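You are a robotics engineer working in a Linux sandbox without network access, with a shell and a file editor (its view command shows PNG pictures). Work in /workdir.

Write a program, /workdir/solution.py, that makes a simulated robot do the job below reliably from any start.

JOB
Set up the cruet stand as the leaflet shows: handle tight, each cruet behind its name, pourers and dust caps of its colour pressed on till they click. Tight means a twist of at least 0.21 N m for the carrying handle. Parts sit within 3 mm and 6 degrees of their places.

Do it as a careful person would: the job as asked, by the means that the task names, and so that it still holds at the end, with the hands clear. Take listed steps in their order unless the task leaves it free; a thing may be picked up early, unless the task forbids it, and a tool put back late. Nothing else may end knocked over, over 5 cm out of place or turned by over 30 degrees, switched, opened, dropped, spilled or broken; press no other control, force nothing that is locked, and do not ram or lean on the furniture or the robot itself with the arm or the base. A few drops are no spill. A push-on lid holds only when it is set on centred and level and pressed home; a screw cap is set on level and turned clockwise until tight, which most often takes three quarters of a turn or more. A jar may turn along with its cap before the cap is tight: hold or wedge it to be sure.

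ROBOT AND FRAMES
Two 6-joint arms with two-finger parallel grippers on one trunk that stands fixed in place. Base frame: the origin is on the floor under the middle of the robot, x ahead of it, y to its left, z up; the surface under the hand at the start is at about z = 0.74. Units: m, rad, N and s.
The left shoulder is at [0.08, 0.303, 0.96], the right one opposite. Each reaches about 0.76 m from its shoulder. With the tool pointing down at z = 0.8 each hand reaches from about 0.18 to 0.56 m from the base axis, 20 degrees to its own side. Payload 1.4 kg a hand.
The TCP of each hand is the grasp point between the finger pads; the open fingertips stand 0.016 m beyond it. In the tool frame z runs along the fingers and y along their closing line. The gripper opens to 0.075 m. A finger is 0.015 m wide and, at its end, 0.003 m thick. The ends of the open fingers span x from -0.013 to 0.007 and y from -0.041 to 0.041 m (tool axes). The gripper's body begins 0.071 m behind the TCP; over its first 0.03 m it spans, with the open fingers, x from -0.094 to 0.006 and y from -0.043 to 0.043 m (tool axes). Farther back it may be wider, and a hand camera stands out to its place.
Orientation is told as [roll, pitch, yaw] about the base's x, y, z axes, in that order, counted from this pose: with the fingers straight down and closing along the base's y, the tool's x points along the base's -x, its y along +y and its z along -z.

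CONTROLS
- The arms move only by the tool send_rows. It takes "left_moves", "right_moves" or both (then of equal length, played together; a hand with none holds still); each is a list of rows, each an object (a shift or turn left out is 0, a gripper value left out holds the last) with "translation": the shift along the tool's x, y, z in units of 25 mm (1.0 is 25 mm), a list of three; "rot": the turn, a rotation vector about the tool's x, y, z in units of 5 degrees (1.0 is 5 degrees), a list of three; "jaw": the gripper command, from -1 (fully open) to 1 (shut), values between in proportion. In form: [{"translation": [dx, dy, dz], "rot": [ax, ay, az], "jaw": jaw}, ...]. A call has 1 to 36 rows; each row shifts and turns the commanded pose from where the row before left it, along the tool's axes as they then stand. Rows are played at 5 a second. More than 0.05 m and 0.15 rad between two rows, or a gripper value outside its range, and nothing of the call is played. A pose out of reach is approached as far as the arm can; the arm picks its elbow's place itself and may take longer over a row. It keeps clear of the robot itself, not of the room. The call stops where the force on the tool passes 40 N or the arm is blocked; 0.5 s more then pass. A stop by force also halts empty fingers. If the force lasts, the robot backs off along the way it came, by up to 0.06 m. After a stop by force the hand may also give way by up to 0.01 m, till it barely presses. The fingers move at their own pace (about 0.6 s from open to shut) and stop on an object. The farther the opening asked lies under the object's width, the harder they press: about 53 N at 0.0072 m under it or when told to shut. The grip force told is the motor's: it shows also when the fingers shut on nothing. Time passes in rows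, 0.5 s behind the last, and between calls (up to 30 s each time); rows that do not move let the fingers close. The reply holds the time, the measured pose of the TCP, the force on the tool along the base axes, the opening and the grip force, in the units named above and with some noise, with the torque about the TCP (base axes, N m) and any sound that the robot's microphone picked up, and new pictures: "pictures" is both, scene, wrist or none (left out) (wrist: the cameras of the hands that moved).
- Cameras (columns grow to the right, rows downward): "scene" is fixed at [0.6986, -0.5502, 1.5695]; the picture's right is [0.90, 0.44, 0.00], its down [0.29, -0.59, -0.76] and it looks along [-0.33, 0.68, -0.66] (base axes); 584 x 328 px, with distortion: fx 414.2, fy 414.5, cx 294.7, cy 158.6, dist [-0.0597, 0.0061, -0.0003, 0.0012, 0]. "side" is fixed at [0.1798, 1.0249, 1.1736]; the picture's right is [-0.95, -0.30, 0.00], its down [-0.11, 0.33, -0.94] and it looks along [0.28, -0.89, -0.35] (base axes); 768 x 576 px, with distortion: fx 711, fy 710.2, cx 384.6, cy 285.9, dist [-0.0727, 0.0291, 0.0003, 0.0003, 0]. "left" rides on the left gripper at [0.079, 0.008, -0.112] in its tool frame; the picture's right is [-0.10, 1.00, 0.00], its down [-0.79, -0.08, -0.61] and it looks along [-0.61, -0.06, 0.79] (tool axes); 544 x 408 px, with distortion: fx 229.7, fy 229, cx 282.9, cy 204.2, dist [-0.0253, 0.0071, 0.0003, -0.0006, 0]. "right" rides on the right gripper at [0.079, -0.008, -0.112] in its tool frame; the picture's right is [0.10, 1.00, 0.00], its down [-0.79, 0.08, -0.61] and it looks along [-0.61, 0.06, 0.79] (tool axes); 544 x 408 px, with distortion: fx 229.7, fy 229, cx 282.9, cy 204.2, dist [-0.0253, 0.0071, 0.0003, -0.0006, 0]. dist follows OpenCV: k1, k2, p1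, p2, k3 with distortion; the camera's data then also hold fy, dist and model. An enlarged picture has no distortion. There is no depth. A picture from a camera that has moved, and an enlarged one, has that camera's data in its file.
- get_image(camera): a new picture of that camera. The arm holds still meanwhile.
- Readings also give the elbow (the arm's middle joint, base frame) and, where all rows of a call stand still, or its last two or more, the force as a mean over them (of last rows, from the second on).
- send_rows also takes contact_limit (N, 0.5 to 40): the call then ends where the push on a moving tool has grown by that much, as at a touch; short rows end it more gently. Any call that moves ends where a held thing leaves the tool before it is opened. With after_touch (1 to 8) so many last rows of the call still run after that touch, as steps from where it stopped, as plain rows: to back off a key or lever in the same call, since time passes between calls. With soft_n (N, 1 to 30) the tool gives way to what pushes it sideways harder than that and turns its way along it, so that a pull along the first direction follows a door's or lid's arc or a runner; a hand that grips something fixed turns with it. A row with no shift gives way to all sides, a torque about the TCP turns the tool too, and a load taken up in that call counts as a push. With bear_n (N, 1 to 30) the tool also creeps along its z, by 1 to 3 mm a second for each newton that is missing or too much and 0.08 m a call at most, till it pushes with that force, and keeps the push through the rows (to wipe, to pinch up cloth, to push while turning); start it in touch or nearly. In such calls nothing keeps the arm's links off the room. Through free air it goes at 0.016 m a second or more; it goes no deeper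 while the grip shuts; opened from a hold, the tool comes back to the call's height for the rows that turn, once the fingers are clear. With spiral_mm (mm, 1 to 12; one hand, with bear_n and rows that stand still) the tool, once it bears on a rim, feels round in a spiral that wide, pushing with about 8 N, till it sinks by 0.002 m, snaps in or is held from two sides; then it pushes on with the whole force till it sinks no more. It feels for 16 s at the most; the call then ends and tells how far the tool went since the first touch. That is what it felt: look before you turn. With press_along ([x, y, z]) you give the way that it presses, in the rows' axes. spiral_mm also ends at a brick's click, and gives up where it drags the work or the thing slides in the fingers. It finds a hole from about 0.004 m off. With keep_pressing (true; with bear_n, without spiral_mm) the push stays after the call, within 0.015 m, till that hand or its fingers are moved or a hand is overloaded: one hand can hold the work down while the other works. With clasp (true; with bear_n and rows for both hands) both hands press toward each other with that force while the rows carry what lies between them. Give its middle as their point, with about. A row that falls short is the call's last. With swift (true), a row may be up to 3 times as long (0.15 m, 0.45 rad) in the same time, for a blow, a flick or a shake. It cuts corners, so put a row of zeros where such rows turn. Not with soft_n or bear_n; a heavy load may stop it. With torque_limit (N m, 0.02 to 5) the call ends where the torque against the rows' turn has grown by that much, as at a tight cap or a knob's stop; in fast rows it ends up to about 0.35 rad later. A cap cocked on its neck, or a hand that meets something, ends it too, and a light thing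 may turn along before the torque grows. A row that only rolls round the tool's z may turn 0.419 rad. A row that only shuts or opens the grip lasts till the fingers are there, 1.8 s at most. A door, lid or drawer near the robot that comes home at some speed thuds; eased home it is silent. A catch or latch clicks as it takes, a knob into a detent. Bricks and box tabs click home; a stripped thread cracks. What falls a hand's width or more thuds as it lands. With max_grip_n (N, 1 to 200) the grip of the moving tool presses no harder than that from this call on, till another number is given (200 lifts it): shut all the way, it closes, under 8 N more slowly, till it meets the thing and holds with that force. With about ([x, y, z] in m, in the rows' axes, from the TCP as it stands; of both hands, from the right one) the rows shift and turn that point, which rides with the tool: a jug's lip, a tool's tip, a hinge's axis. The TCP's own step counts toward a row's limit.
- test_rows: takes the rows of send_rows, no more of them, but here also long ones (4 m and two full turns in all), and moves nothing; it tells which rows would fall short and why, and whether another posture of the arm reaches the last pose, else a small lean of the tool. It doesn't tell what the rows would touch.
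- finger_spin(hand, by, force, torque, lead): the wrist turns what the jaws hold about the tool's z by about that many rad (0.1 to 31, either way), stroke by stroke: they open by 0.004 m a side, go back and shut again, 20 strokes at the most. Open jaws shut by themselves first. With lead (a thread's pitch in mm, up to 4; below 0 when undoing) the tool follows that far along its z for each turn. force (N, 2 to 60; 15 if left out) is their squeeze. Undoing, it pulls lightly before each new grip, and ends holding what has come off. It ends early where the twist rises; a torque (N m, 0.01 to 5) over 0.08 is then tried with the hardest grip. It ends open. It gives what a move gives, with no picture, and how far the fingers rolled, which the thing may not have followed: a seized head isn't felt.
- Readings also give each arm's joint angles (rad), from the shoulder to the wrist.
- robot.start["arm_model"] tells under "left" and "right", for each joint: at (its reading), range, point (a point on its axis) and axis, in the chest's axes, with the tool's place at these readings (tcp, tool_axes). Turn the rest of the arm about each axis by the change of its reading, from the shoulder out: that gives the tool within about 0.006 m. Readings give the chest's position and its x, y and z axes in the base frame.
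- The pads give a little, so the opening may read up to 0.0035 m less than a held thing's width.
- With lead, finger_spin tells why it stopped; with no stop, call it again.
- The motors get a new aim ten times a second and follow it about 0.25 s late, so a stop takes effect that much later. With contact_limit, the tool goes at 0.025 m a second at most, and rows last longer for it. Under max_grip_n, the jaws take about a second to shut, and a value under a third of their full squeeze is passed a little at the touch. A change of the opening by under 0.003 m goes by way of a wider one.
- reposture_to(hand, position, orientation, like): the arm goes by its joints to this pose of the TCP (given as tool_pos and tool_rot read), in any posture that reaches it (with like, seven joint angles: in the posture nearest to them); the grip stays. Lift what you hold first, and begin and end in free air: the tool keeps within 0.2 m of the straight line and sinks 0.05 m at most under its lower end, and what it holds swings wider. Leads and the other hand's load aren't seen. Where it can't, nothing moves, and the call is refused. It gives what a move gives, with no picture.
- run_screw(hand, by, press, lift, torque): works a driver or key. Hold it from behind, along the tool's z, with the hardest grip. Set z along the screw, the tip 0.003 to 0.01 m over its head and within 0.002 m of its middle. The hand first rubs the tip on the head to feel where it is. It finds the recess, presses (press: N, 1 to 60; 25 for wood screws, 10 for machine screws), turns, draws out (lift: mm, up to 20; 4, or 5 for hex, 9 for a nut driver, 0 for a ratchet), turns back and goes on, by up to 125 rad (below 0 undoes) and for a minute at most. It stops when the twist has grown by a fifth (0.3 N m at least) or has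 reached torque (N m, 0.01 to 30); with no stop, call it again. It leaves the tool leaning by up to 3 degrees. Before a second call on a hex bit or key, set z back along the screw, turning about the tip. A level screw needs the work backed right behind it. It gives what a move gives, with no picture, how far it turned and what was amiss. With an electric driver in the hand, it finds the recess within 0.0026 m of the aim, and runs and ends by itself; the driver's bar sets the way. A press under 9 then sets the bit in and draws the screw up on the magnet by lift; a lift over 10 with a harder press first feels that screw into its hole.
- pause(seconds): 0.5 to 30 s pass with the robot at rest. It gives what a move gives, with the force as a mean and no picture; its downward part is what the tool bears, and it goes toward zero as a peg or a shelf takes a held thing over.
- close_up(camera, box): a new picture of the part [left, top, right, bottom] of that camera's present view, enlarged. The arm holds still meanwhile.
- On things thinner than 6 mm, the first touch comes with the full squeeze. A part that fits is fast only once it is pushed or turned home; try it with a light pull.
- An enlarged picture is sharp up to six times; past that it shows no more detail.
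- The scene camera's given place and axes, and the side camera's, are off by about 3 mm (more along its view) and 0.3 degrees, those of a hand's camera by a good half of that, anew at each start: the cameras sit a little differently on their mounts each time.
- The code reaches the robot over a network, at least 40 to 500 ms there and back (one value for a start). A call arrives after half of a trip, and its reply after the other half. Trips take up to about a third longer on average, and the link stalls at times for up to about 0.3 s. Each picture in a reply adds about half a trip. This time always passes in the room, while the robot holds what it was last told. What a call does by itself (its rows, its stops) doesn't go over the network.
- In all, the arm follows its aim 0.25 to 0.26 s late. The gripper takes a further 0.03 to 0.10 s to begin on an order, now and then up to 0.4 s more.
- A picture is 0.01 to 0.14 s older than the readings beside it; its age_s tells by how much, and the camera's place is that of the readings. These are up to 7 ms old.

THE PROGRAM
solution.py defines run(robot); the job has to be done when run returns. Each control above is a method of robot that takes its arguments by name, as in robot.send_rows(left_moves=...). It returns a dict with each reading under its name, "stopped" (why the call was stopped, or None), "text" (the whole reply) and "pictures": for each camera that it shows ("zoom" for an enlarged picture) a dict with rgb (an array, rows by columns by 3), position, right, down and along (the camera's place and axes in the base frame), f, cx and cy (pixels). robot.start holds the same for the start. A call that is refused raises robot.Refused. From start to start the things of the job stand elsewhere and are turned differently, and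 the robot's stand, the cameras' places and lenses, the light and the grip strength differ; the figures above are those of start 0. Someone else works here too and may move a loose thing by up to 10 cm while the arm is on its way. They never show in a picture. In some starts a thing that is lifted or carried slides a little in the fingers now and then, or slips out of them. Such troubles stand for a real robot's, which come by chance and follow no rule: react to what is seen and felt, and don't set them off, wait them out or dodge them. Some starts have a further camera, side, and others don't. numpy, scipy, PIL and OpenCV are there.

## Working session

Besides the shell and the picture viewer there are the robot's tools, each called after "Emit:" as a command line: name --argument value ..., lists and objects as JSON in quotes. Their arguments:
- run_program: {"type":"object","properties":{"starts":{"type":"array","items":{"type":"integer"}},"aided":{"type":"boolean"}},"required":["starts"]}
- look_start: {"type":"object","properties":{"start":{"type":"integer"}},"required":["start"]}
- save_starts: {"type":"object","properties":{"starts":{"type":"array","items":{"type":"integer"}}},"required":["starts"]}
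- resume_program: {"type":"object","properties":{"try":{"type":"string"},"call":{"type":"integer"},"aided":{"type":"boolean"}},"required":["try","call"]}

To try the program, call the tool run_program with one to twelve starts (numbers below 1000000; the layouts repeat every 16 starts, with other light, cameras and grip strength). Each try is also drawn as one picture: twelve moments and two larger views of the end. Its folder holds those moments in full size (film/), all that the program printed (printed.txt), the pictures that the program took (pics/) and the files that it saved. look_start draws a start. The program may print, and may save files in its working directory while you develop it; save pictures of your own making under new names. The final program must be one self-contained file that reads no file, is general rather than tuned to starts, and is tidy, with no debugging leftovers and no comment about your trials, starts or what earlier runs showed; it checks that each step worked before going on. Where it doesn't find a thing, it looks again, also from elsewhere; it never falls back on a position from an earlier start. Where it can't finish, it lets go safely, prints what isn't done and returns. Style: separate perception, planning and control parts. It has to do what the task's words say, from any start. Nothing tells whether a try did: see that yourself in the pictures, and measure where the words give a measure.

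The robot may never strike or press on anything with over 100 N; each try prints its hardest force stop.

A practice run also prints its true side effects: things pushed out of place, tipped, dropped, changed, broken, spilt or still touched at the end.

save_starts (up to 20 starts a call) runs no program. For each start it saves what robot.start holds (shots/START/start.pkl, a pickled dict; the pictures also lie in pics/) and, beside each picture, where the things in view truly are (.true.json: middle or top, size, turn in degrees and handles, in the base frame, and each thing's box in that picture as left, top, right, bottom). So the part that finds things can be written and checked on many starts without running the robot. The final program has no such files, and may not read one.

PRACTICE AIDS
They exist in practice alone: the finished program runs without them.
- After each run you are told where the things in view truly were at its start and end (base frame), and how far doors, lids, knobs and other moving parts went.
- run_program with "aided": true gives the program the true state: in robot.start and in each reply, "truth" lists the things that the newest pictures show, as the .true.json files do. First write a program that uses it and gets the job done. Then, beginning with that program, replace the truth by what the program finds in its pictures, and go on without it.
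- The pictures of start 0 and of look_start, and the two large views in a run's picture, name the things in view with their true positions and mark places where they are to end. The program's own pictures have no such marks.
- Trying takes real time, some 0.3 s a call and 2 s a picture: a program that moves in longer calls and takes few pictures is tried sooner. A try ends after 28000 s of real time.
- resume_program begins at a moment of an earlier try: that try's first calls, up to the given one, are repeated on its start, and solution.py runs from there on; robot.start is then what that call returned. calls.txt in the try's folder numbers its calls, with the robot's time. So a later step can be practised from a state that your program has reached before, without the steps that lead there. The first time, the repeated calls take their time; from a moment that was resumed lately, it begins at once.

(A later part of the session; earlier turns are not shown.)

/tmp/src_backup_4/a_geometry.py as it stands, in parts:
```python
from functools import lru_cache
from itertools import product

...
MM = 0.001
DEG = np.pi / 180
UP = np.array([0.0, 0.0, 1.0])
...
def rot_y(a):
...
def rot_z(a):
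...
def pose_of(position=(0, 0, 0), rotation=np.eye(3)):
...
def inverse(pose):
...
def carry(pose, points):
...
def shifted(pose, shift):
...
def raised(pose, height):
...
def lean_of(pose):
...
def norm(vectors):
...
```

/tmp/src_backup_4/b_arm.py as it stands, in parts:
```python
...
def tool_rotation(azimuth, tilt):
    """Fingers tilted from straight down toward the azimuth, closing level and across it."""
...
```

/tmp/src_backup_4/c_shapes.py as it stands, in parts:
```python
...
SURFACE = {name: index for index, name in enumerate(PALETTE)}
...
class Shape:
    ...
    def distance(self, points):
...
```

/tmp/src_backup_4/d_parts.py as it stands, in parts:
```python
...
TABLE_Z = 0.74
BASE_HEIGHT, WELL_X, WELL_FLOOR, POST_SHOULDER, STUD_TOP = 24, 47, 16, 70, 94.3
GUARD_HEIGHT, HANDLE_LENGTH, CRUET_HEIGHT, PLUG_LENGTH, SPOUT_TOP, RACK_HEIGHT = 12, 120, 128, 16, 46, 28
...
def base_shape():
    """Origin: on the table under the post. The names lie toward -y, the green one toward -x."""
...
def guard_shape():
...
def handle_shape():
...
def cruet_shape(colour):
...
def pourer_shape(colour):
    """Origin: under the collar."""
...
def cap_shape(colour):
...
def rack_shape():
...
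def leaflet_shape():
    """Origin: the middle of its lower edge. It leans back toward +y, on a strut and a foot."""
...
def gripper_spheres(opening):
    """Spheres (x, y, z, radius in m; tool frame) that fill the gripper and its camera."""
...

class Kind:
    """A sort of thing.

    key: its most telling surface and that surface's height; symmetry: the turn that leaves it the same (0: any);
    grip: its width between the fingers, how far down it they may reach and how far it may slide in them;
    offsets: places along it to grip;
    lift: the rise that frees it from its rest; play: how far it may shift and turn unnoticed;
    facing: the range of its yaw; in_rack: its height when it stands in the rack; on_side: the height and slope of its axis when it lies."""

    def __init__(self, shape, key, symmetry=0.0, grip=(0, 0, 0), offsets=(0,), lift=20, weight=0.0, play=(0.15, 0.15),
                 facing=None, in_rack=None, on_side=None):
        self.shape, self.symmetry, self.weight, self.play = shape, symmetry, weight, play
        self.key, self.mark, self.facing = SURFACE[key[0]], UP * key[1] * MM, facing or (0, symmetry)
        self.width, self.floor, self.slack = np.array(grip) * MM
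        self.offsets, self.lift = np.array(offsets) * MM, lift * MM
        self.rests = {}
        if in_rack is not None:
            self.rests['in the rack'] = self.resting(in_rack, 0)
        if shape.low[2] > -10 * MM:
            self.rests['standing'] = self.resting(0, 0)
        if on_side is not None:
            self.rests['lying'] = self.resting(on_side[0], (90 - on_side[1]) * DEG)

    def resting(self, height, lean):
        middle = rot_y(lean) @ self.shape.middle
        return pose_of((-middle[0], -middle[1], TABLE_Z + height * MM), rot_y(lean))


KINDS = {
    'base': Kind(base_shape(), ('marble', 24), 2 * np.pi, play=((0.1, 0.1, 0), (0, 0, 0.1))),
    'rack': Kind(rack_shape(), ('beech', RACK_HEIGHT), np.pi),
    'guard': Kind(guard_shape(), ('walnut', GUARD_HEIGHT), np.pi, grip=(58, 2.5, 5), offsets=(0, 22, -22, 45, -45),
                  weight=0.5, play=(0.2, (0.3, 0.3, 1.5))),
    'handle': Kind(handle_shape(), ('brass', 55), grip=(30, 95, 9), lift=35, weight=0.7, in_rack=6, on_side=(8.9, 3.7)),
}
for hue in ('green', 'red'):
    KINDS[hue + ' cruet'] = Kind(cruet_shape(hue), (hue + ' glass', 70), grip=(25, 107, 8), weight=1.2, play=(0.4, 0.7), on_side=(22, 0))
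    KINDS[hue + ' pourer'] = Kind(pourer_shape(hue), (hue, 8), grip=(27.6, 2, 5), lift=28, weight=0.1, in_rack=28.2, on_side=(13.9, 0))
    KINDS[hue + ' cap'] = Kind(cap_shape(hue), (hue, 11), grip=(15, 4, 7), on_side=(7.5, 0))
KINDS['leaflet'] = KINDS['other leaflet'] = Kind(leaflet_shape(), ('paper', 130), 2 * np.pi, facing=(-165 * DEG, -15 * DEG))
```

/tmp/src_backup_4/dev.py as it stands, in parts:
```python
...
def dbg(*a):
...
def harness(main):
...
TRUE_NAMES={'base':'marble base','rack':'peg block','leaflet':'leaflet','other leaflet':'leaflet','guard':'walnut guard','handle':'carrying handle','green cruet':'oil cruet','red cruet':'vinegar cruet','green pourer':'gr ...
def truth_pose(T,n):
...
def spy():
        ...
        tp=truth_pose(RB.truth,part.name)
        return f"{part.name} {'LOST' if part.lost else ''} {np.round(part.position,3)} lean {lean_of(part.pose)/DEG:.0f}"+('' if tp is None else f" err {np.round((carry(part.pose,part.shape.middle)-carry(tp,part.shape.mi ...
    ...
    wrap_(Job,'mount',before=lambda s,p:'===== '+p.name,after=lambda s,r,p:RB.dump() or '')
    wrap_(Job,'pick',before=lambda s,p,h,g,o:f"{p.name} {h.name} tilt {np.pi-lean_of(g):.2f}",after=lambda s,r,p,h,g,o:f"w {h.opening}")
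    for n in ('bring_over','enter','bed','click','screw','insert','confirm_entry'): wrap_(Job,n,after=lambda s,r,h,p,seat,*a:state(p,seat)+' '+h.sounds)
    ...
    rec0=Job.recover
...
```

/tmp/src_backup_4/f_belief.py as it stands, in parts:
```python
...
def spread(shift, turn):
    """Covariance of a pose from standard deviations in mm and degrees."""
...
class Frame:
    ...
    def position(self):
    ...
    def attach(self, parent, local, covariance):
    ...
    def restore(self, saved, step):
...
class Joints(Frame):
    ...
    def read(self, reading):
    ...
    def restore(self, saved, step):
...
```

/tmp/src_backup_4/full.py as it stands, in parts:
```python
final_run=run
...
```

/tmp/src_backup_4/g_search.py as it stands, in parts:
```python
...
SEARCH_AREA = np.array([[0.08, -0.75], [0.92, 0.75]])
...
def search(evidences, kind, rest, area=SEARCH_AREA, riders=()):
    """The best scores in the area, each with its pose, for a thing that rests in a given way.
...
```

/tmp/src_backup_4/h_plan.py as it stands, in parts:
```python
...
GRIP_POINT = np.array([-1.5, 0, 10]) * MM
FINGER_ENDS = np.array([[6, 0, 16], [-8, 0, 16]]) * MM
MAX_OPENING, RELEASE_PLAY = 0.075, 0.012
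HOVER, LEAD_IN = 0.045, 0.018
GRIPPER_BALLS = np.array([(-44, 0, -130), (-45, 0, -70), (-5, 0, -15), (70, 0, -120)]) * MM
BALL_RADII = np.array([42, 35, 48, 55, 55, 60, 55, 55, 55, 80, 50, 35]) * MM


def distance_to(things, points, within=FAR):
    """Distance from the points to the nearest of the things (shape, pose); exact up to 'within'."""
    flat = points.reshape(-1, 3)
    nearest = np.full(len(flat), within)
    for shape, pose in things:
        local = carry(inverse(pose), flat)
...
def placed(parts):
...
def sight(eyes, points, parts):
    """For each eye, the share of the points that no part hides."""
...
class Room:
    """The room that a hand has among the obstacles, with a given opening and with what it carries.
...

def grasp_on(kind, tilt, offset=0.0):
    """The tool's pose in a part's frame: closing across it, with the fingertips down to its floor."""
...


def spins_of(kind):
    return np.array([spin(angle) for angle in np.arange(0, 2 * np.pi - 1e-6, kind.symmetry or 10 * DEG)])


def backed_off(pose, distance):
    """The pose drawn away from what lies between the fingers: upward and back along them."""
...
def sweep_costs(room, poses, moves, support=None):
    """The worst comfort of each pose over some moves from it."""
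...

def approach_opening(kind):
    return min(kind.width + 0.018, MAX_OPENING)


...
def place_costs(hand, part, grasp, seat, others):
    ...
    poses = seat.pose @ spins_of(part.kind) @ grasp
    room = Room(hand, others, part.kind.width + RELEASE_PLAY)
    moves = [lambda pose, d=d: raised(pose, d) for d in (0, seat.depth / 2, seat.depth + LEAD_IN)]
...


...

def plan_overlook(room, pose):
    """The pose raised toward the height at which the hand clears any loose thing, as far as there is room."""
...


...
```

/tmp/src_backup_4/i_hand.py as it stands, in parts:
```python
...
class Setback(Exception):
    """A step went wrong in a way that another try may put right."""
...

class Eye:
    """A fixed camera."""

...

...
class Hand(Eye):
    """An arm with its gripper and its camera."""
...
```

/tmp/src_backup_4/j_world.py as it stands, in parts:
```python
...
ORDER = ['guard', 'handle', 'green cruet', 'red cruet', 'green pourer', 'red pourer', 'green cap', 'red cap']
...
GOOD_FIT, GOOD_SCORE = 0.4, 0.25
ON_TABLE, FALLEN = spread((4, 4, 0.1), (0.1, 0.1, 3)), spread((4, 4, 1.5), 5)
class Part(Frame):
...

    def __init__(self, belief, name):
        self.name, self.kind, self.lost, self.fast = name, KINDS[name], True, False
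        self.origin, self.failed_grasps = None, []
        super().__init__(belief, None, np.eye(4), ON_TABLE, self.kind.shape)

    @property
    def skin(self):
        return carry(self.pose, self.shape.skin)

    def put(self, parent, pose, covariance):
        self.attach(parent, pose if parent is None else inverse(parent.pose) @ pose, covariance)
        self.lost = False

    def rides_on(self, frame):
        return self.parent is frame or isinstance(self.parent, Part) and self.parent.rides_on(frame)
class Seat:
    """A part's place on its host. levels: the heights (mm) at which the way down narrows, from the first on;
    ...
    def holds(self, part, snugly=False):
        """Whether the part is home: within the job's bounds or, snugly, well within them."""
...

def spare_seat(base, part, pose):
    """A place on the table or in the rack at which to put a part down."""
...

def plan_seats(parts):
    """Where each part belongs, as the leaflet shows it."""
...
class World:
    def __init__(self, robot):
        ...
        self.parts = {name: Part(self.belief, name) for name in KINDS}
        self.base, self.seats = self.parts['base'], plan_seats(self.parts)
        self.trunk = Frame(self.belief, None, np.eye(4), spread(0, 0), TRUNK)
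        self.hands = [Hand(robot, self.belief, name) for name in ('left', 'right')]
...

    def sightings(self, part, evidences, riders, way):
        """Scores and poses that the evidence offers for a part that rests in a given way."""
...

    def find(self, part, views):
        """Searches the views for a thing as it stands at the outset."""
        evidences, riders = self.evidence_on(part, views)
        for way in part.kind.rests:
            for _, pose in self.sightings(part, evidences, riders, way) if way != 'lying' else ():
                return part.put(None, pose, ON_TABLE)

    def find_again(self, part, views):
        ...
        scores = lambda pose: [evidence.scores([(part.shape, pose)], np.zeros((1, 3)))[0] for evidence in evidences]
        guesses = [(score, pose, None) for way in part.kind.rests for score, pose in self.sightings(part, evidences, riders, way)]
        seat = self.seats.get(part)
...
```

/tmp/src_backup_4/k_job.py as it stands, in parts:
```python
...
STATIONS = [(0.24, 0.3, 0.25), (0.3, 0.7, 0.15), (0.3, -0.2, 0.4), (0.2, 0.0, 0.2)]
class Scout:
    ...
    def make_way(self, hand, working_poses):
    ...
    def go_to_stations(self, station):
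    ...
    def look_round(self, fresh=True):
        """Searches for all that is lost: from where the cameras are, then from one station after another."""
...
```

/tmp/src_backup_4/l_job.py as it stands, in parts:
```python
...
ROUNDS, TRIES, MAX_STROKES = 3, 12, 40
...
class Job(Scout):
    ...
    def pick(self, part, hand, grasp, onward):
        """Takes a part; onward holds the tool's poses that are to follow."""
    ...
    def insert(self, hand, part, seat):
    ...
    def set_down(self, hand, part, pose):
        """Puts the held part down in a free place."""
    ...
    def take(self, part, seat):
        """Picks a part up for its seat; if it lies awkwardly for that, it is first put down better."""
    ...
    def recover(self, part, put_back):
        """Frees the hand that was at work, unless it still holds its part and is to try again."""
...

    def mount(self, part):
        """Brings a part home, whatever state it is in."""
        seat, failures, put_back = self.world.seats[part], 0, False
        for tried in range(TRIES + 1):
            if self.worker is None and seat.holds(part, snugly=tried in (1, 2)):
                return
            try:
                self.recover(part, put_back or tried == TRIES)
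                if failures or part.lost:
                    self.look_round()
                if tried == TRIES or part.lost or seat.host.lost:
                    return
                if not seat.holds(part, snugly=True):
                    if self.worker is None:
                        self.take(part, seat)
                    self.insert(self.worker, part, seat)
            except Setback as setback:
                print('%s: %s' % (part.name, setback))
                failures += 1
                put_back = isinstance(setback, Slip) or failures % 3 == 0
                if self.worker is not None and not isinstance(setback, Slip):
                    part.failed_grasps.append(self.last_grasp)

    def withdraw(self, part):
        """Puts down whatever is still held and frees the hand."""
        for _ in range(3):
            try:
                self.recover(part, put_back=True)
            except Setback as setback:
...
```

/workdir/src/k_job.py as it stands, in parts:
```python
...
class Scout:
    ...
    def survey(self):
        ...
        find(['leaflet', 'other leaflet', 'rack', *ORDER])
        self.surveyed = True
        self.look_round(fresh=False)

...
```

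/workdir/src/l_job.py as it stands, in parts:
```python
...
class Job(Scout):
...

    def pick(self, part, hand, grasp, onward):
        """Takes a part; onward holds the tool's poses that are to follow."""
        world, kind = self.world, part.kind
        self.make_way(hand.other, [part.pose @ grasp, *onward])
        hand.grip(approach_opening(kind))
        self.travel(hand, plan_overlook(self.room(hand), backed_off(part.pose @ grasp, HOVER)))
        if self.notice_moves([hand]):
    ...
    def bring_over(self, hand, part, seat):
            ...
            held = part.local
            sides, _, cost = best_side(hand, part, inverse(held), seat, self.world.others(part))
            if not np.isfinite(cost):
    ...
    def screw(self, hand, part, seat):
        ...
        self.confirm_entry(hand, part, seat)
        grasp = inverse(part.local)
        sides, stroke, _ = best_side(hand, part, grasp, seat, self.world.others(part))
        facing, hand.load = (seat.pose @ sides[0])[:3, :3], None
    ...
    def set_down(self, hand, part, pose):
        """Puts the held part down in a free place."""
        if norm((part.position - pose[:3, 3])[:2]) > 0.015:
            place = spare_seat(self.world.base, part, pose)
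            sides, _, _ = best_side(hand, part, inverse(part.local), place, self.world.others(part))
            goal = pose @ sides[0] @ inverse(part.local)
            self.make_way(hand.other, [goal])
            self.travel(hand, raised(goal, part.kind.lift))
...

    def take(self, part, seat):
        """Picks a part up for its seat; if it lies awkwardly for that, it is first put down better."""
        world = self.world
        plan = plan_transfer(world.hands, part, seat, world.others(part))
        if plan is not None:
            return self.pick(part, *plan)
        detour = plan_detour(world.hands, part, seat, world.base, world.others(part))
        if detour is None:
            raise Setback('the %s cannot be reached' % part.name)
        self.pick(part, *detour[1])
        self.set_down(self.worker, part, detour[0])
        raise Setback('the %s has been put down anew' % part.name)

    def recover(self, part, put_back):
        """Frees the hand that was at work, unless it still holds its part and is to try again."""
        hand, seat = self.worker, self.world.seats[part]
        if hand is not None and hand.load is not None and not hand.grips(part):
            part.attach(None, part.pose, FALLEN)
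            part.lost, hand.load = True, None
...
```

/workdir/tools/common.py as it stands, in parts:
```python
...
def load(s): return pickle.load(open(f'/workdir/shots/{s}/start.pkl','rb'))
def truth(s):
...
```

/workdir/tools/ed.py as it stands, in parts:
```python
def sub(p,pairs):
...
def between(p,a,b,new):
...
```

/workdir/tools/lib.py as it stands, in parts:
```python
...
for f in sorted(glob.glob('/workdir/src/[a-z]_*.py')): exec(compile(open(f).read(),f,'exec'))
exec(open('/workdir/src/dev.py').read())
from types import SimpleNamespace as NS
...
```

```bash
cd /workdir/tools; cat > /tmp/e1.py <<'E'
from ed import *
sub('src/a_geometry.py',[("from functools import lru_cache\n","from collections import namedtuple\nfrom functools import lru_cache\n")])
between('src/d_parts.py','class Kind:',None,'''class Kind:
    """A sort of thing.

    key: its most telling surface, and that surface's height
    symmetry: the turn that leaves it the same (0: any); facing: the range of its yaw
    holds: where it can be gripped, each as its width there and the height down to which the fingers may reach;
        it goes on its seat by the first
    offsets: places across it to grip; slack: how far it may slide in the fingers
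    lift: the rise that frees it from its rest; play: how far it may shift and turn unnoticed
    in_rack: its height when it stands in the rack; on_side: the height and slope of its axis when it lies"""

    def __init__(self, shape, key, symmetry=0.0, facing=None, holds=((0, 0),), offsets=(0,), slack=5, lift=20,
                 weight=0.0, play=(0.15, 0.15), in_rack=None, on_side=None):
        self.shape, self.symmetry, self.weight, self.play = shape, symmetry, weight, play
        self.key, self.mark, self.facing = SURFACE[key[0]], UP * key[1] * MM, facing or (0, symmetry)
        self.holds, self.offsets = np.array(holds) * MM, np.array(offsets) * MM
        self.slack, self.lift = slack * MM, lift * MM
        self.rests = {'standing': self.resting(0, 0)} if in_rack is None else {'in the rack': self.resting(in_rack, 0)}
        if on_side is not None:
            self.rests['lying'] = self.resting(on_side[0], (90 - on_side[1]) * DEG)

    def resting(self, height, lean):
        middle = rot_y(lean) @ self.shape.middle
        return pose_of((-middle[0], -middle[1], TABLE_Z + height * MM), rot_y(lean))


KINDS = {
    'base': Kind(base_shape(), ('marble', BASE_HEIGHT), 2 * np.pi, play=((0.1, 0.1, 0), (0, 0, 0.1))),
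    'rack': Kind(rack_shape(), ('beech', RACK_HEIGHT), np.pi),
    'guard': Kind(guard_shape(), ('walnut', GUARD_HEIGHT), np.pi, holds=[(58, 2.5)], offsets=(0, 22, -22, 45, -45),
                  weight=0.5, play=(0.2, (0.3, 0.3, 1.5))),
    'handle': Kind(handle_shape(), ('brass', 55), holds=[(30, 95), (9, 45), (18, 3)], slack=9, lift=35,
                   weight=0.7, in_rack=6, on_side=(8.9, 3.7)),
}
for hue in ('green', 'red'):
    KINDS[hue + ' cruet'] = Kind(cruet_shape(hue), (hue + ' glass', 70), holds=[(25, 107), (44, 62), (44, 35), (44, 8)],
                                 slack=8, weight=1.2, play=(0.4, 0.7), on_side=(22, 0))
    KINDS[hue + ' pourer'] = Kind(pourer_shape(hue), (hue, 8), holds=[(27.6, 2), (7, 32)], lift=28,
                                  weight=0.1, in_rack=28.2, on_side=(13.9, 0))
    KINDS[hue + ' cap'] = Kind(cap_shape(hue), (hue, 11), holds=[(15, 4)], offsets=(0, 3, -3), slack=7, on_side=(7.5, 0))
for name in ('leaflet', 'other leaflet'):
    KINDS[name] = Kind(leaflet_shape(), ('paper', 130), 2 * np.pi, facing=(-165 * DEG, -15 * DEG))
''')
sub('src/d_parts.py',[("""        self.rests = {'standing': self.resting(0, 0)} if in_rack is None else {'in the rack': self.resting(in_rack, 0)}
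""","""        self.rests = {}
        if in_rack is not None:
            self.rests['in the rack'] = self.resting(in_rack, 0)
        if shape.low[2] > -10 * MM:
            self.rests['standing'] = self.resting(0, 0)
""")])
between('src/h_plan.py','def grasp_on(','def spins_of(','''def grips_on(kind, holds, tilts):
    """Ways to close the fingers across a part, with their tips down to a hold's floor; each with its tilt and offset."""
    for (width, floor), tilt, offset in product(holds, tilts, kind.offsets):
        rotation = tool_rotation(0, tilt)
        drop = -((FINGER_ENDS - GRIP_POINT) @ rotation[2]).min()
        pose = pose_of((offset, 0, floor + drop) - rotation @ GRIP_POINT, rotation)
        spheres = gripper_spheres(round(width / MM))
        if (kind.shape.distance(carry(pose, spheres[:, :3])) - spheres[:, 3]).min() > -MM:
            yield Grip(pose, width), tilt, offset


''')
between('src/h_plan.py','def approach_opening(','def plan_overlook(','''def approach_opening(width):
    return min(width + 0.018, MAX_OPENING)


def best_pick(hand, part, pose, grip, others):
    """The cost of taking the part with this grip where it rests at the pose, and the grip from its best side."""
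    spins = spins_of(part.kind)
    poses = pose @ spins @ grip.pose
    room = Room(hand, others, approach_opening(grip.width))
    moves = [lambda tool, d=d: backed_off(tool, d) for d in (0, 0.02, HOVER)] + [lambda tool: raised(tool, part.kind.lift)]
    support = pose[2, 3] if lean_of(pose) < 0.5 else carry(pose, part.shape.skin)[:, 2].min()
    costs = sweep_costs(room, poses, moves, max(support, TABLE_Z))
    if np.isfinite(costs).any():
        eyes = np.array([backed_off(tool, HOVER) for tool in poses]) @ hand.camera.local[:, 3]
        marks = carry(pose @ grip.pose, np.array([[x, y, 0.006] for x in (-0.006, 0.006) for y in (-0.006, 0.006)]))
        costs += 0.7 * (1 - sight(eyes[:, :3], marks, others))
    for failed in (tool for user, tool in part.failed_grasps if user is hand):
        costs += 0.8 * np.exp(-(norm((poses - failed)[:, :3, :3].reshape(-1, 9)) / 0.8) ** 2)
    return costs.min(), Grip(spins[costs.argmin()] @ grip.pose, grip.width)


def place_costs(hand, part, grip, seat, others):
    """The costs of putting the part on its seat from each side."""
    poses = seat.pose @ spins_of(part.kind) @ grip.pose
    room = Room(hand, others, grip.width + RELEASE_PLAY)
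    moves = [lambda tool, d=d: raised(tool, d) for d in (0, seat.depth / 2, seat.depth + LEAD_IN)]
    moves += [lambda tool, d=d: backed_off(tool, d) for d in (0.02, HOVER)]
    costs = sweep_costs(room, poses, moves, TABLE_Z)
    if np.isfinite(costs).any():
        eyes = poses @ hand.camera.local[:, 3] + np.r_[UP * seat.depth, 0]
        marks = seat.mouth + np.array([[x, y, 0] for x in (-0.01, 0.01) for y in (-0.01, 0.01)])
        costs += 0.7 * (1 - sight(eyes[:, :3], marks, [other for other in others if other is not seat.host]))
    return costs


def best_side(hand, part, grip, seat, others):
    """The part's turns on its seat that the hand goes through, the angle of that clockwise stroke, and its cost."""
    spins, costs = spins_of(part.kind), place_costs(hand, part, grip, seat, others)
    best = (spins[:1], 0.0, np.inf)
    for first in np.nonzero(np.isfinite(costs))[0]:
        for steps in range(4, 19) if seat.screwed else [0]:
            stroke = (first - np.arange(steps + 1)) % len(costs)
            cost = costs[stroke].max() / 2 + costs[stroke].mean() / 2 + (8 / steps if steps else 0)
            if cost < best[2]:
                best = (spins[stroke[::4]], steps * 2 * np.pi / len(costs), cost)
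    return best


def placing(cost, hand, grip, part, seat, others):
    """A transfer with the cost of putting the part on the seat added."""
    sides, _, extra = best_side(hand, part, grip, seat, others)
    return Transfer(cost + extra, hand, grip, seat.pose @ sides @ grip.pose)


def feasible(transfers):
    return sorted((transfer for transfer in transfers if np.isfinite(transfer.cost)), key=lambda transfer: transfer.cost)


def seatings(hands, part, seat, others):
    """The hands and grips with which the part can go on its seat, cheapest first."""
    grips = grips_on(part.kind, part.kind.holds[:1], np.arange(-10, 11) * 0.15)
    return feasible(placing(1.5 * (tilt - seat.best_tilt) ** 2 + 20 * abs(offset), hand, grip, part, seat, others)
                    for (grip, tilt, offset), hand in product(grips, hands))


def plan_transfer(part, pose, seatings, others):
    """That of the seatings which suits best for taking the part where it rests at the pose."""
    best = NO_TRANSFER
    for cost, hand, grip, onward in seatings:
        if cost < best.cost:
            extra, grip = best_pick(hand, part, pose, grip, others)
            if cost + extra < best.cost:
                best = Transfer(cost + extra, hand, grip, onward)
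    return best


def spare_seat(base, pose):
    """A place on the table or in the rack at which to put a part down."""
    return Seat(base, inverse(base.pose) @ pose, [0])


def spare_spots(part, others, table, rng):
    """Resting poses for the part between places that are known to be on the table; roomy and near ones first."""
    rests = [part.kind.rests[way] for way in (['lying'] if 'in the rack' in part.kind.rests else part.kind.rests)]
    places = rng.dirichlet(np.full(len(table), 0.2), 300) @ table * (1, 1, 0)
    spots = [pose_of(place, rot_z(rng.uniform(0, 2 * np.pi))) @ rests[index % len(rests)] for index, place in enumerate(places)]
    gaps = np.array([distance_to(placed(others), carry(spot, part.shape.skin), 0.07).min() for spot in spots])
    costs = 0.15 * norm(places[:, :2] - part.position[:2]) + 0.03 * np.array([lean_of(spot) for spot in spots]) - gaps
    return [spots[index] for index in np.argsort(costs) if gaps[index] > 0.02]


def plan_detour(hands, part, seatings, base, others, spots):
    """The transfer to that of the spots from which the part goes best to its seat, and that spot."""
    grips = grips_on(part.kind, part.kind.holds, np.arange(-8, 9) * 0.3)
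    picks = [(hand, offset, *best_pick(hand, part, part.pose, grip, others)) for (grip, _, offset), hand in product(grips, hands)]
    picks = feasible(Transfer(cost + 20 * abs(offset), hand, grip, None) for hand, offset, cost, grip in picks)
    best, best_spot = NO_TRANSFER, None
    for count, spot in enumerate(spots[:80] if picks else ()):
        if best.cost < picks[0].cost + seatings[0].cost + 0.06 * count:
            break
        onward = plan_transfer(part, spot, seatings, others).cost
        for cost, hand, grip, _ in picks:
            if cost + onward < best.cost:
                transfer = placing(cost + onward, hand, grip, part, spare_seat(base, spot), others)
                best, best_spot = (transfer, spot) if transfer.cost < best.cost else (best, best_spot)
    return best, best_spot


''')
sub('src/h_plan.py',[("BALL_RADII = np.array([42, 35, 48, 55, 55, 60, 55, 55, 55, 80, 50, 35]) * MM\n","""BALL_RADII = np.array([42, 35, 48, 55, 55, 60, 55, 55, 55, 80, 50, 35]) * MM

# Grip: the tool's pose in a part's frame, and the part's width there. Transfer: who takes a part and how,
# with the tool's poses at which it is put down.
Grip = namedtuple('Grip', 'pose width')
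Transfer = namedtuple('Transfer', 'cost hand grip onward')
NO_TRANSFER = Transfer(np.inf, None, None, None)
""")])
between('src/j_world.py','def spare_seat(','def plan_seats(','')
sub('src/j_world.py',[("        self.origin, self.failed_grasps = None, []\n","        self.origin, self.width, self.failed_grasps = None, None, []\n"),
("    def put(self, parent, pose, covariance):","""    @property
    def grip(self):
        \"\"\"How it is held, while it is.\"\"\"
        return Grip(inverse(self.local), self.width)

    def put(self, parent, pose, covariance):""")])
sub('src/i_hand.py',[("part.kind.width","part.width")])
sub('src/l_job.py',[("part.kind.width","part.width"),
("""    def pick(self, part, hand, grasp, onward):
        \"\"\"Takes a part; onward holds the tool's poses that are to follow.\"\"\"
        world, kind = self.world, part.kind
        self.make_way(hand.other, [part.pose @ grasp, *onward])
        hand.grip(approach_opening(kind))
""","""    def pick(self, part, transfer):
        world, hand, (grasp, part.width) = self.world, transfer.hand, transfer.grip
        self.make_way(hand.other, [part.pose @ grasp, *transfer.onward])
        hand.grip(approach_opening(part.width))
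"""),
("best_side(hand, part, inverse(held), seat,","best_side(hand, part, part.grip, seat,"),
("""        grasp = inverse(part.local)
        sides, stroke, _ = best_side(hand, part, grasp, seat,""","""        grasp = part.grip.pose
        sides, stroke, _ = best_side(hand, part, part.grip, seat,"""),
("""        if norm((part.position - pose[:3, 3])[:2]) > 0.015:
            place = spare_seat(self.world.base, part, pose)
            sides, _, _ = best_side(hand, part, inverse(part.local), place, self.world.others(part))
            goal = pose @ sides[0] @ inverse(part.local)
""","""        if norm((part.position - pose[:3, 3])[:2]) > 0.015 or norm(part.pose[:3, 2] - pose[:3, 2]) > 0.4:
            goal = placing(0, hand, part.grip, part, spare_seat(self.world.base, pose), self.world.others(part)).onward[0]
"""),
])
between('src/l_job.py','    def take(self','    def recover(','''    def take(self, part, seat):
        """Picks a part up for its seat; if it lies awkwardly for that, it is first put down better."""
        world, others = self.world, self.world.others(part)
        ways = seatings(world.hands, part, seat, others)
        if not ways:
            raise Impasse('there is no room to seat the %s' % part.name)
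        direct = plan_transfer(part, part.pose, ways, others)
        if not np.isfinite(direct.cost):
            spots = spare_spots(part, others, world.table, self.rng)
            detour, spot = plan_detour(world.hands, part, ways, world.base, others, spots)
            if spot is None:
                raise Impasse('the %s cannot be reached' % part.name)
            self.pick(part, detour)
            self.set_down(detour.hand, part, spot)
            raise Setback('the %s has been put down anew' % part.name)
        self.pick(part, direct)

''')
sub('src/i_hand.py',[("class Eye:",'''class Impasse(Setback):
    """As things are seen to stand, there is no way to do the step."""


class Eye:''')])
sub('src/k_job.py',[("        self.surveyed = True\n","        world.table = np.array([part.position for part in world.others() if part is not world.parts['other leaflet']])\n        self.surveyed = True\n")])
sub('src/j_world.py',[("        self.base, self.seats = self.parts['base'], plan_seats(self.parts)\n","        self.base, self.seats, self.table = self.parts['base'], plan_seats(self.parts), None\n")])
sub('src/dev.py',[("""before=lambda s,p,h,g,o:f"{p.name} {h.name} tilt {np.pi-lean_of(g):.2f}",after=lambda s,r,p,h,g,o:f"w {h.opening}")""","""before=lambda s,p,t:f"{p.name} {t.hand.name} tilt {np.pi-lean_of(t.grip.pose):.2f} width {t.grip.width} cost {t.cost:.2f}",after=lambda s,r,p,t:f"w {t.hand.opening}")""")])
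E
python /tmp/e1.py 2>&1 || PYTHONPATH=. python /tmp/e1.py
cat > lyoff.py <<'E'
from lib import *
# offline: parts dropped at random places
rng=np.random.default_rng(int(sys.argv[1])); N=int(sys.argv[2]); res={}
for s in map(int,sys.argv[3:]) if len(sys.argv)>3 else range(16):
    st=load(s); T=truth(s); W=World(NS(start=st)); J=Job(W)
    for h in W.hands:
        sg=rng.choice([-1,1]); e=np.zeros(12); e[3]=sg*4.5*DEG; e[4:6]=rng.normal(0,2.5*DEG,2); h.joints.restore(e,0); h.root.local=shifted(h.root.local,[sg*.018,0,0])
    for n in KINDS:
        p=truth_pose(T,n)
        if p is not None and n!='other leaflet': W.parts[n].put(None,p,spread(1,1))
    W.table=np.array([p.position for p in W.others()]); out=[]
    for part,seat in W.seats.items():
        n=part.name; oth=W.others(part); t0=time.time(); ways=seatings(W.hands,part,seat,oth); d0=plan_transfer(part,part.pose,ways,oth); o=f'{n[0]+n.split()[-1][:3]}[{d0.cost:.1f} {time.time()-t0:.0f}s]'
        home=part.position
        for k in range(N if 'lying' in part.kind.rests and 'red' not in n else 0):
            while True:
                p=home+rng.uniform(0,.5)*(W.base.position-home)+rng.normal(0,.07,3); p[2]=0
                pose=pose_of(p,rot_z(rng.uniform(0,6.28)))@part.kind.rests['lying']
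                if distance_to(placed(oth),carry(pose,part.shape.skin)).min()>0.001 and p[0]>.22: break
            part.put(None,pose,spread(1,1)); t0=time.time(); d=plan_transfer(part,pose,ways,oth)
            if np.isfinite(d.cost): o+=f' {d.cost:.1f}'; r='direct'
            else:
                t,spot=plan_detour(W.hands,part,ways,W.base,oth,spare_spots(part,oth,W.table,rng))
                r='none' if spot is None else 'detour'
                o+=f' NONE{np.round(p[:2],2)}g{distance_to(placed(oth),carry(pose,part.shape.skin)).min()*1000:.0f}' if spot is None else f' D{t.cost:.1f}w{t.grip.width*1000:.0f}{"s" if lean_of(spot)<.5 else "l"}({time.time()-t0:.0f}s)'
            res[n,r]=res.get((n,r),0)+1
        out.append(o); part.attach(seat.host,seat.local,spread(1,1))
    print(s,' '.join(out),flush=True)
print(sorted(res.items()))
E
timeout 550 python lyoff.py 0 3 0 3 14 15
```

```text
Traceback (most recent call last):
  File "/tmp/e1.py", line 1, in <module>
    from ed import *
ModuleNotFoundError: No module named 'ed'
0 ggua[0.0 1s] hhan[0.9 0s] D2.1w30l(1s) 2.0 2.0 gcru[0.5 0s] NONE[0.52 0.15]g30 4.3 NONE[0.58 0.23]g30 rcru[0.1 0s] gpou[0.6 0s] 1.2 2.0 2.5 rpou[0.3 0s] gcap[0.2 1s] 1.9 1.9 1.3 rcap[0.2 1s]
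3 ggua[0.0 1s] hhan[1.4 1s] 2.0 D2.7w30l(2s) 5.6 gcru[0.5 1s] 2.4 NONE[0.83 0.22]g30 2.7 rcru[0.1 0s] gpou[0.3 1s] 2.2 2.5 2.0 rpou[0.9 1s] gcap[0.3 2s] NONE[ 0.41 -0.02]g19 1.8 NONE[0.46 0.14]g3 rcap[0.3 2s]
14 ggua[0.5 1s] hhan[1.8 0s] 2.2 D2.5w9l(1s) 3.2 gcru[0.8 0s] D2.5w44l(2s) D1.9w44l(2s) NONE[0.68 0.05]g30 rcru[0.7 0s] gpou[0.4 0s] 1.9 D2.8w28l(1s) 2.5 rpou[0.6 0s] gcap[0.3 1s] 1.5 3.2 1.5 rcap[0.3 1s]
15 ggua[0.0 1s] hhan[2.0 0s] 2.6 D2.1w30l(1s) D2.1w9l(1s) gcru[1.1 0s] D1.1w44l(2s) 3.9 D2.8w44l(2s) rcru[0.1 0s] gpou[1.3 0s] D2.0w7l(1s) D1.6w7l(1s) 1.4 rpou[0.4 0s] gcap[0.9 1s] NONE[ 0.58 -0.1 ]g3 NONE[ 0.6  -0.01]g12 NONE[ 0.6  -0.08]g18 rcap[0.3 2s]
[(('green cap', 'direct'), 7), (('green cap', 'none'), 5), (('green cruet', 'detour'), 4), (('green cruet', 'direct'), 4), (('green cruet', 'none'), 4), (('green pourer', 'detour'), 3), (('green pourer', 'direct'), 9), (('handle', 'detour'), 5), (('handle', 'direct'), 7)]
```

```bash
cd /workdir/tools; python - <<'E'
s=open('lyoff.py').read()
s=s.replace("                r='none' if","""                if spot is None:
                    G=list(grips_on(part.kind,part.kind.holds,np.arange(-8,9)*.3)); pk=[(h.name[0],round(t,1),g.width) for (g,t,_),h in product(G,W.hands) if np.isfinite(best_pick(h,part,pose,g,oth)[0])]
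                    sp=spare_spots(part,oth,W.table,rng); ow=sum(np.isfinite(plan_transfer(part,x,ways,oth).cost) for x in sp[:30])
                    near=sorted((round(distance_to(placed([x]),carry(pose,part.shape.skin),.2).min()*1000),x.name) for x in oth)[:2]
                    print('   ',s,n,np.round(p[:2],2),round(np.degrees(np.arctan2(pose[1,2],pose[0,2]))),'picks',pk[:6],len(pk),'spots',len(sp),'onward ok',ow,near)
                r='none' if""")
open('lyoff.py','w').write(s)
E
timeout 550 python lyoff.py 0 3 0 3 14 15 | grep '^   '
```

```text
    0 green cruet [0.52 0.15] 7 picks [('l', np.float64(1.8), np.float64(0.025)), ('l', np.float64(1.5), np.float64(0.044)), ('l', np.float64(1.8), np.float64(0.044)), ('l', np.float64(2.1), np.float64(0.044)), ('r', np.float64(2.1), np.float64(0.044)), ('l', np.float64(2.4), np.float64(0.044))] 19 spots 179 onward ok 30 [(62, 'red pourer'), (106, 'green pourer')]
    0 green cruet [0.66 0.28] -57 picks [('l', np.float64(1.8), np.float64(0.025)), ('l', np.float64(1.8), np.float64(0.044)), ('l', np.float64(2.1), np.float64(0.044)), ('l', np.float64(2.4), np.float64(0.044)), ('l', np.float64(-2.1), np.float64(0.044)), ('l', np.float64(1.8), np.float64(0.044))] 12 spots 182 onward ok 30 [(124, 'red cruet'), (135, 'base')]
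    0 green cap [0.51 0.11] -46 picks [('l', np.float64(1.8), np.float64(0.015)), ('l', np.float64(2.1), np.float64(0.015)), ('l', np.float64(2.4), np.float64(0.015))] 3 spots 295 onward ok 30 [(200, 'base'), (200, 'green cruet')]
    3 green cruet [0.62 0.21] -140 picks [] 0 spots 27 onward ok 27 [(14, 'red cruet'), (57, 'base')]
    3 green pourer [ 0.67 -0.17] 65 picks [] 0 spots 36 onward ok 24 [(6, 'leaflet'), (74, 'rack')]
    3 green pourer [ 0.5  -0.17] 52 picks [] 0 spots 58 onward ok 28 [(2, 'rack'), (21, 'red pourer')]
    3 green cap [ 0.49 -0.06] -20 picks [] 0 spots 94 onward ok 30 [(2, 'base'), (23, 'green cruet')]
    14 green cruet [ 0.74 -0.04] 156 picks [] 0 spots 75 onward ok 30 [(94, 'base'), (127, 'guard')]
    15 green cap [ 0.6  -0.03] 78 picks [] 0 spots 135 onward ok 30 [(27, 'base'), (59, 'green cruet')]
    15 green cap [ 0.6  -0.09] 115 picks [] 0 spots 124 onward ok 30 [(7, 'rack'), (81, 'base')]
    15 green cap [0.63 0.05] 42 picks [] 0 spots 112 onward ok 30 [(22, 'base'), (46, 'green cruet')]
```

```bash
cd /workdir/tools; cat > /tmp/e2.py <<'E'
from ed import *
sub('src/h_plan.py',[(" + 0.03 * np.array([lean_of(spot) for spot in spots]) - gaps"," - gaps")])
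between('src/j_world.py','    def sightings(','    def find(self','''    def sightings(self, part, evidences, riders, way, support=None):
        """Scores and poses that the evidence offers for a part that rests in a given way, on the table or on a support."""
        rest, area = part.kind.rests[way], SEARCH_AREA
        if support is not None:
            area = support.position[:2] + [[-0.09], [0.09]]
            rest = rest if way == 'in the rack' else raised(rest, carry(support.pose, support.kind.mark)[2] - TABLE_Z)
        found = search(evidences, part.kind, rest, area, riders)
        return [(score, pose) for score, pose in found if score > GOOD_SCORE and (support is None or support.lies_under(part, pose))]

    def rests_for(self, part, fallen):
        """The ways in which a part may rest, each with its support or None for the table."""
        rack = self.parts['rack']
        supports = [self.parts[name] for name in ('base', 'guard', 'rack') if fallen and part in self.seats]
        for way in part.kind.rests:
            if way == 'in the rack':
                yield from [(way, rack)] * (not rack.lost)
            elif way != 'lying' or fallen:
                yield way, None
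                yield from ((way, support) for support in supports if support is not part and not support.lost)

''')
sub('src/j_world.py',[("""        for way in part.kind.rests:
            for _, pose in self.sightings(part, evidences, riders, way) if way != 'lying' else ():
                return part.put(None, pose, ON_TABLE)
""","""        for rest in self.rests_for(part, fallen=False):
            for _, pose in self.sightings(part, evidences, riders, *rest):
                return part.put(None, pose, ON_TABLE)
"""),
("guesses = [(score, pose, None) for way in part.kind.rests for score, pose in self.sightings(part, evidences, riders, way)]",
 "guesses = [(score, pose, None) for rest in self.rests_for(part, fallen=True)\n                   for score, pose in self.sightings(part, evidences, riders, *rest)]"),
("    def rides_on(self, frame):",'''    def lies_under(self, part, pose):
        """Whether the middle of a part at that pose is over this thing."""
        middle = carry(inverse(self.pose) @ pose, part.shape.middle)
        return np.all((middle > self.shape.low)[:2] & (middle < self.shape.high)[:2])

    def rides_on(self, frame):''')])
between('src/l_job.py','    def mount(self','    def withdraw(','''    def mount(self, part):
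        """Brings a part home, whatever state it is in."""
        seat, failures, impasses, put_back = self.world.seats[part], 0, 0, False
        for tried in range(TRIES + 1):
            if self.worker is None and seat.holds(part, snugly=tried in (1, 2)) or impasses > 2:
                return
            try:
                self.recover(part, put_back or tried == TRIES)
                if failures or part.lost:
                    self.look_round()
                if tried == TRIES or part.lost or seat.host.lost:
                    return
                if not seat.holds(part, snugly=True):
                    if self.worker is None:
                        self.take(part, seat)
                    self.insert(self.worker, part, seat)
            except Impasse as impasse:
                print('%s: %s' % (part.name, impasse))
                self.go_to_stations(STATIONS[impasses])
                impasses, part.lost = impasses + 1, True
            except Setback as setback:
                print('%s: %s' % (part.name, setback))
                failures += 1
                put_back = isinstance(setback, Slip) or failures % 3 == 0
                if self.worker is not None and not isinstance(setback, Slip):
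                    part.failed_grasps.append(self.last_grasp)

''')
E
PYTHONPATH=. python /tmp/e2.py
cat > ../src/drops.py <<'E'


# ---- deliberate drops, to practise recovery
import zlib
DROP={'rows':None,'inject':False,'todo':set()}
def main(rb):
    spy(); rng=np.random.default_rng(zlib.crc32(rb.start['pictures']['scene']['rgb'].tobytes()))
    DROP['todo']={n for n in ORDER if rng.random()<(0.3 if n=='guard' else 0.6)}
    lift0=Job.lift
    def lift(s,h,p):
        lift0(s,h,p)
        if p.name in DROP['todo']: DROP['todo'].discard(p.name); DROP['rows']=int(rng.integers(0,7))
    Job.lift=lift
    call0=Eye.call
    def call(s,control,**k):
        if DROP['inject'] and control=='send_rows':
            DROP['inject']=False; rows=k[s.name+'_moves']; rows[min(1,len(rows)-1)]['jaw']=float(1-2*(s.opening+.012)/.075)
        return call0(s,control,**k)
    Eye.call=call
    drive0=Hand.drive
    def drive(s,path,*a,**k):
        if DROP['rows'] is not None and s.load is not None:
            n=DROP['rows']
            if a or k: DROP['rows']=None
            elif len(path)<=n: DROP['rows']-=len(path)
            else:
                DROP['rows']=None
                if n: drive0(s,path[:n])
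                DROP['inject']=True; p=s.load; drive0(s,path[n:n+4]); s.grip(0); RB.pause(seconds=1.5); RB.get_image(camera='scene')
                t=RB.truth.get(TRUE_NAMES[p.name]); dbg('DROPPED',p.name,'from',np.round(p.position,3),'to',t['centre'],t['yaw'],t['tilt'],s.sounds[-20:])
                raise Setback('the held thing left the tool (deliberate)')
        return drive0(s,path,*a,**k)
    Hand.drive=drive
    def assemble(s):
        for part,seat in s.world.seats.items():
            if (seat.host is s.world.base or s.world.seats[seat.host].holds(seat.host)) and not getattr(part,'given_up',0):
                s.mount(part); s.withdraw(part); part.given_up=not seat.holds(part)
                if part.given_up:
                    t=RB.truth.get(TRUE_NAMES[part.name]); dbg('GIVEN UP',part.name,t['centre'],t['yaw'],t['tilt'])
                    if part.name=='guard': return
    Job.assemble=assemble
    look0=Scout.look_round
    def look(s,fresh=True):
        gone=[p for p in s.world.parts.values() if getattr(p,'given_up',0) and p.lost]
        for p in gone: p.name+=' leaflet'
        try: look0(s,fresh)
        finally:
            for p in gone: p.name=p.name[:-8]
    Scout.look_round=look
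    globals()['ROUNDS']=1
    final_run(rb)
run=harness(main)
E
cd ..; ./build.sh drops; cd tools; timeout 550 python lyoff.py 0 3 0 14 | cut -c1-250
```

```text
0 ggua[0.0 1s] hhan[0.9 0s] D2.1w30l(1s) 2.0 2.0 gcru[0.5 0s] D1.4w44l(1s) 4.3 D1.4w44l(2s) rcru[0.1 0s] gpou[0.6 0s] 1.2 2.0 2.5 rpou[0.3 0s] gcap[0.2 1s] 1.9 1.9 1.3 rcap[0.2 1s]
    14 green cruet [0.76 0.03] 82 picks [] 0 spots 71 onward ok 28 [(106, 'red cruet'), (141, 'base')]
    14 green cruet [0.79 0.01] -142 picks [] 0 spots 52 onward ok 30 [(142, 'base'), (160, 'red cruet')]
14 ggua[0.3 1s] hhan[1.5 0s] D2.1w30l(1s) 2.6 4.3 gcru[0.8 0s] NONE[0.76 0.03]g30 NONE[0.79 0.01]g30 D1.6w44l(2s) rcru[0.6 0s] gpou[0.4 0s] 6.0 1.2 6.1 rpou[0.4 0s] gcap[0.3 1s] 2.3 2.1 3.4 rcap[0.2 1s]
[(('green cap', 'direct'), 6), (('green cruet', 'detour'), 3), (('green cruet', 'direct'), 1), (('green cruet', 'none'), 2), (('green pourer', 'direct'), 6), (('handle', 'detour'), 2), (('handle', 'direct'), 4)]
```

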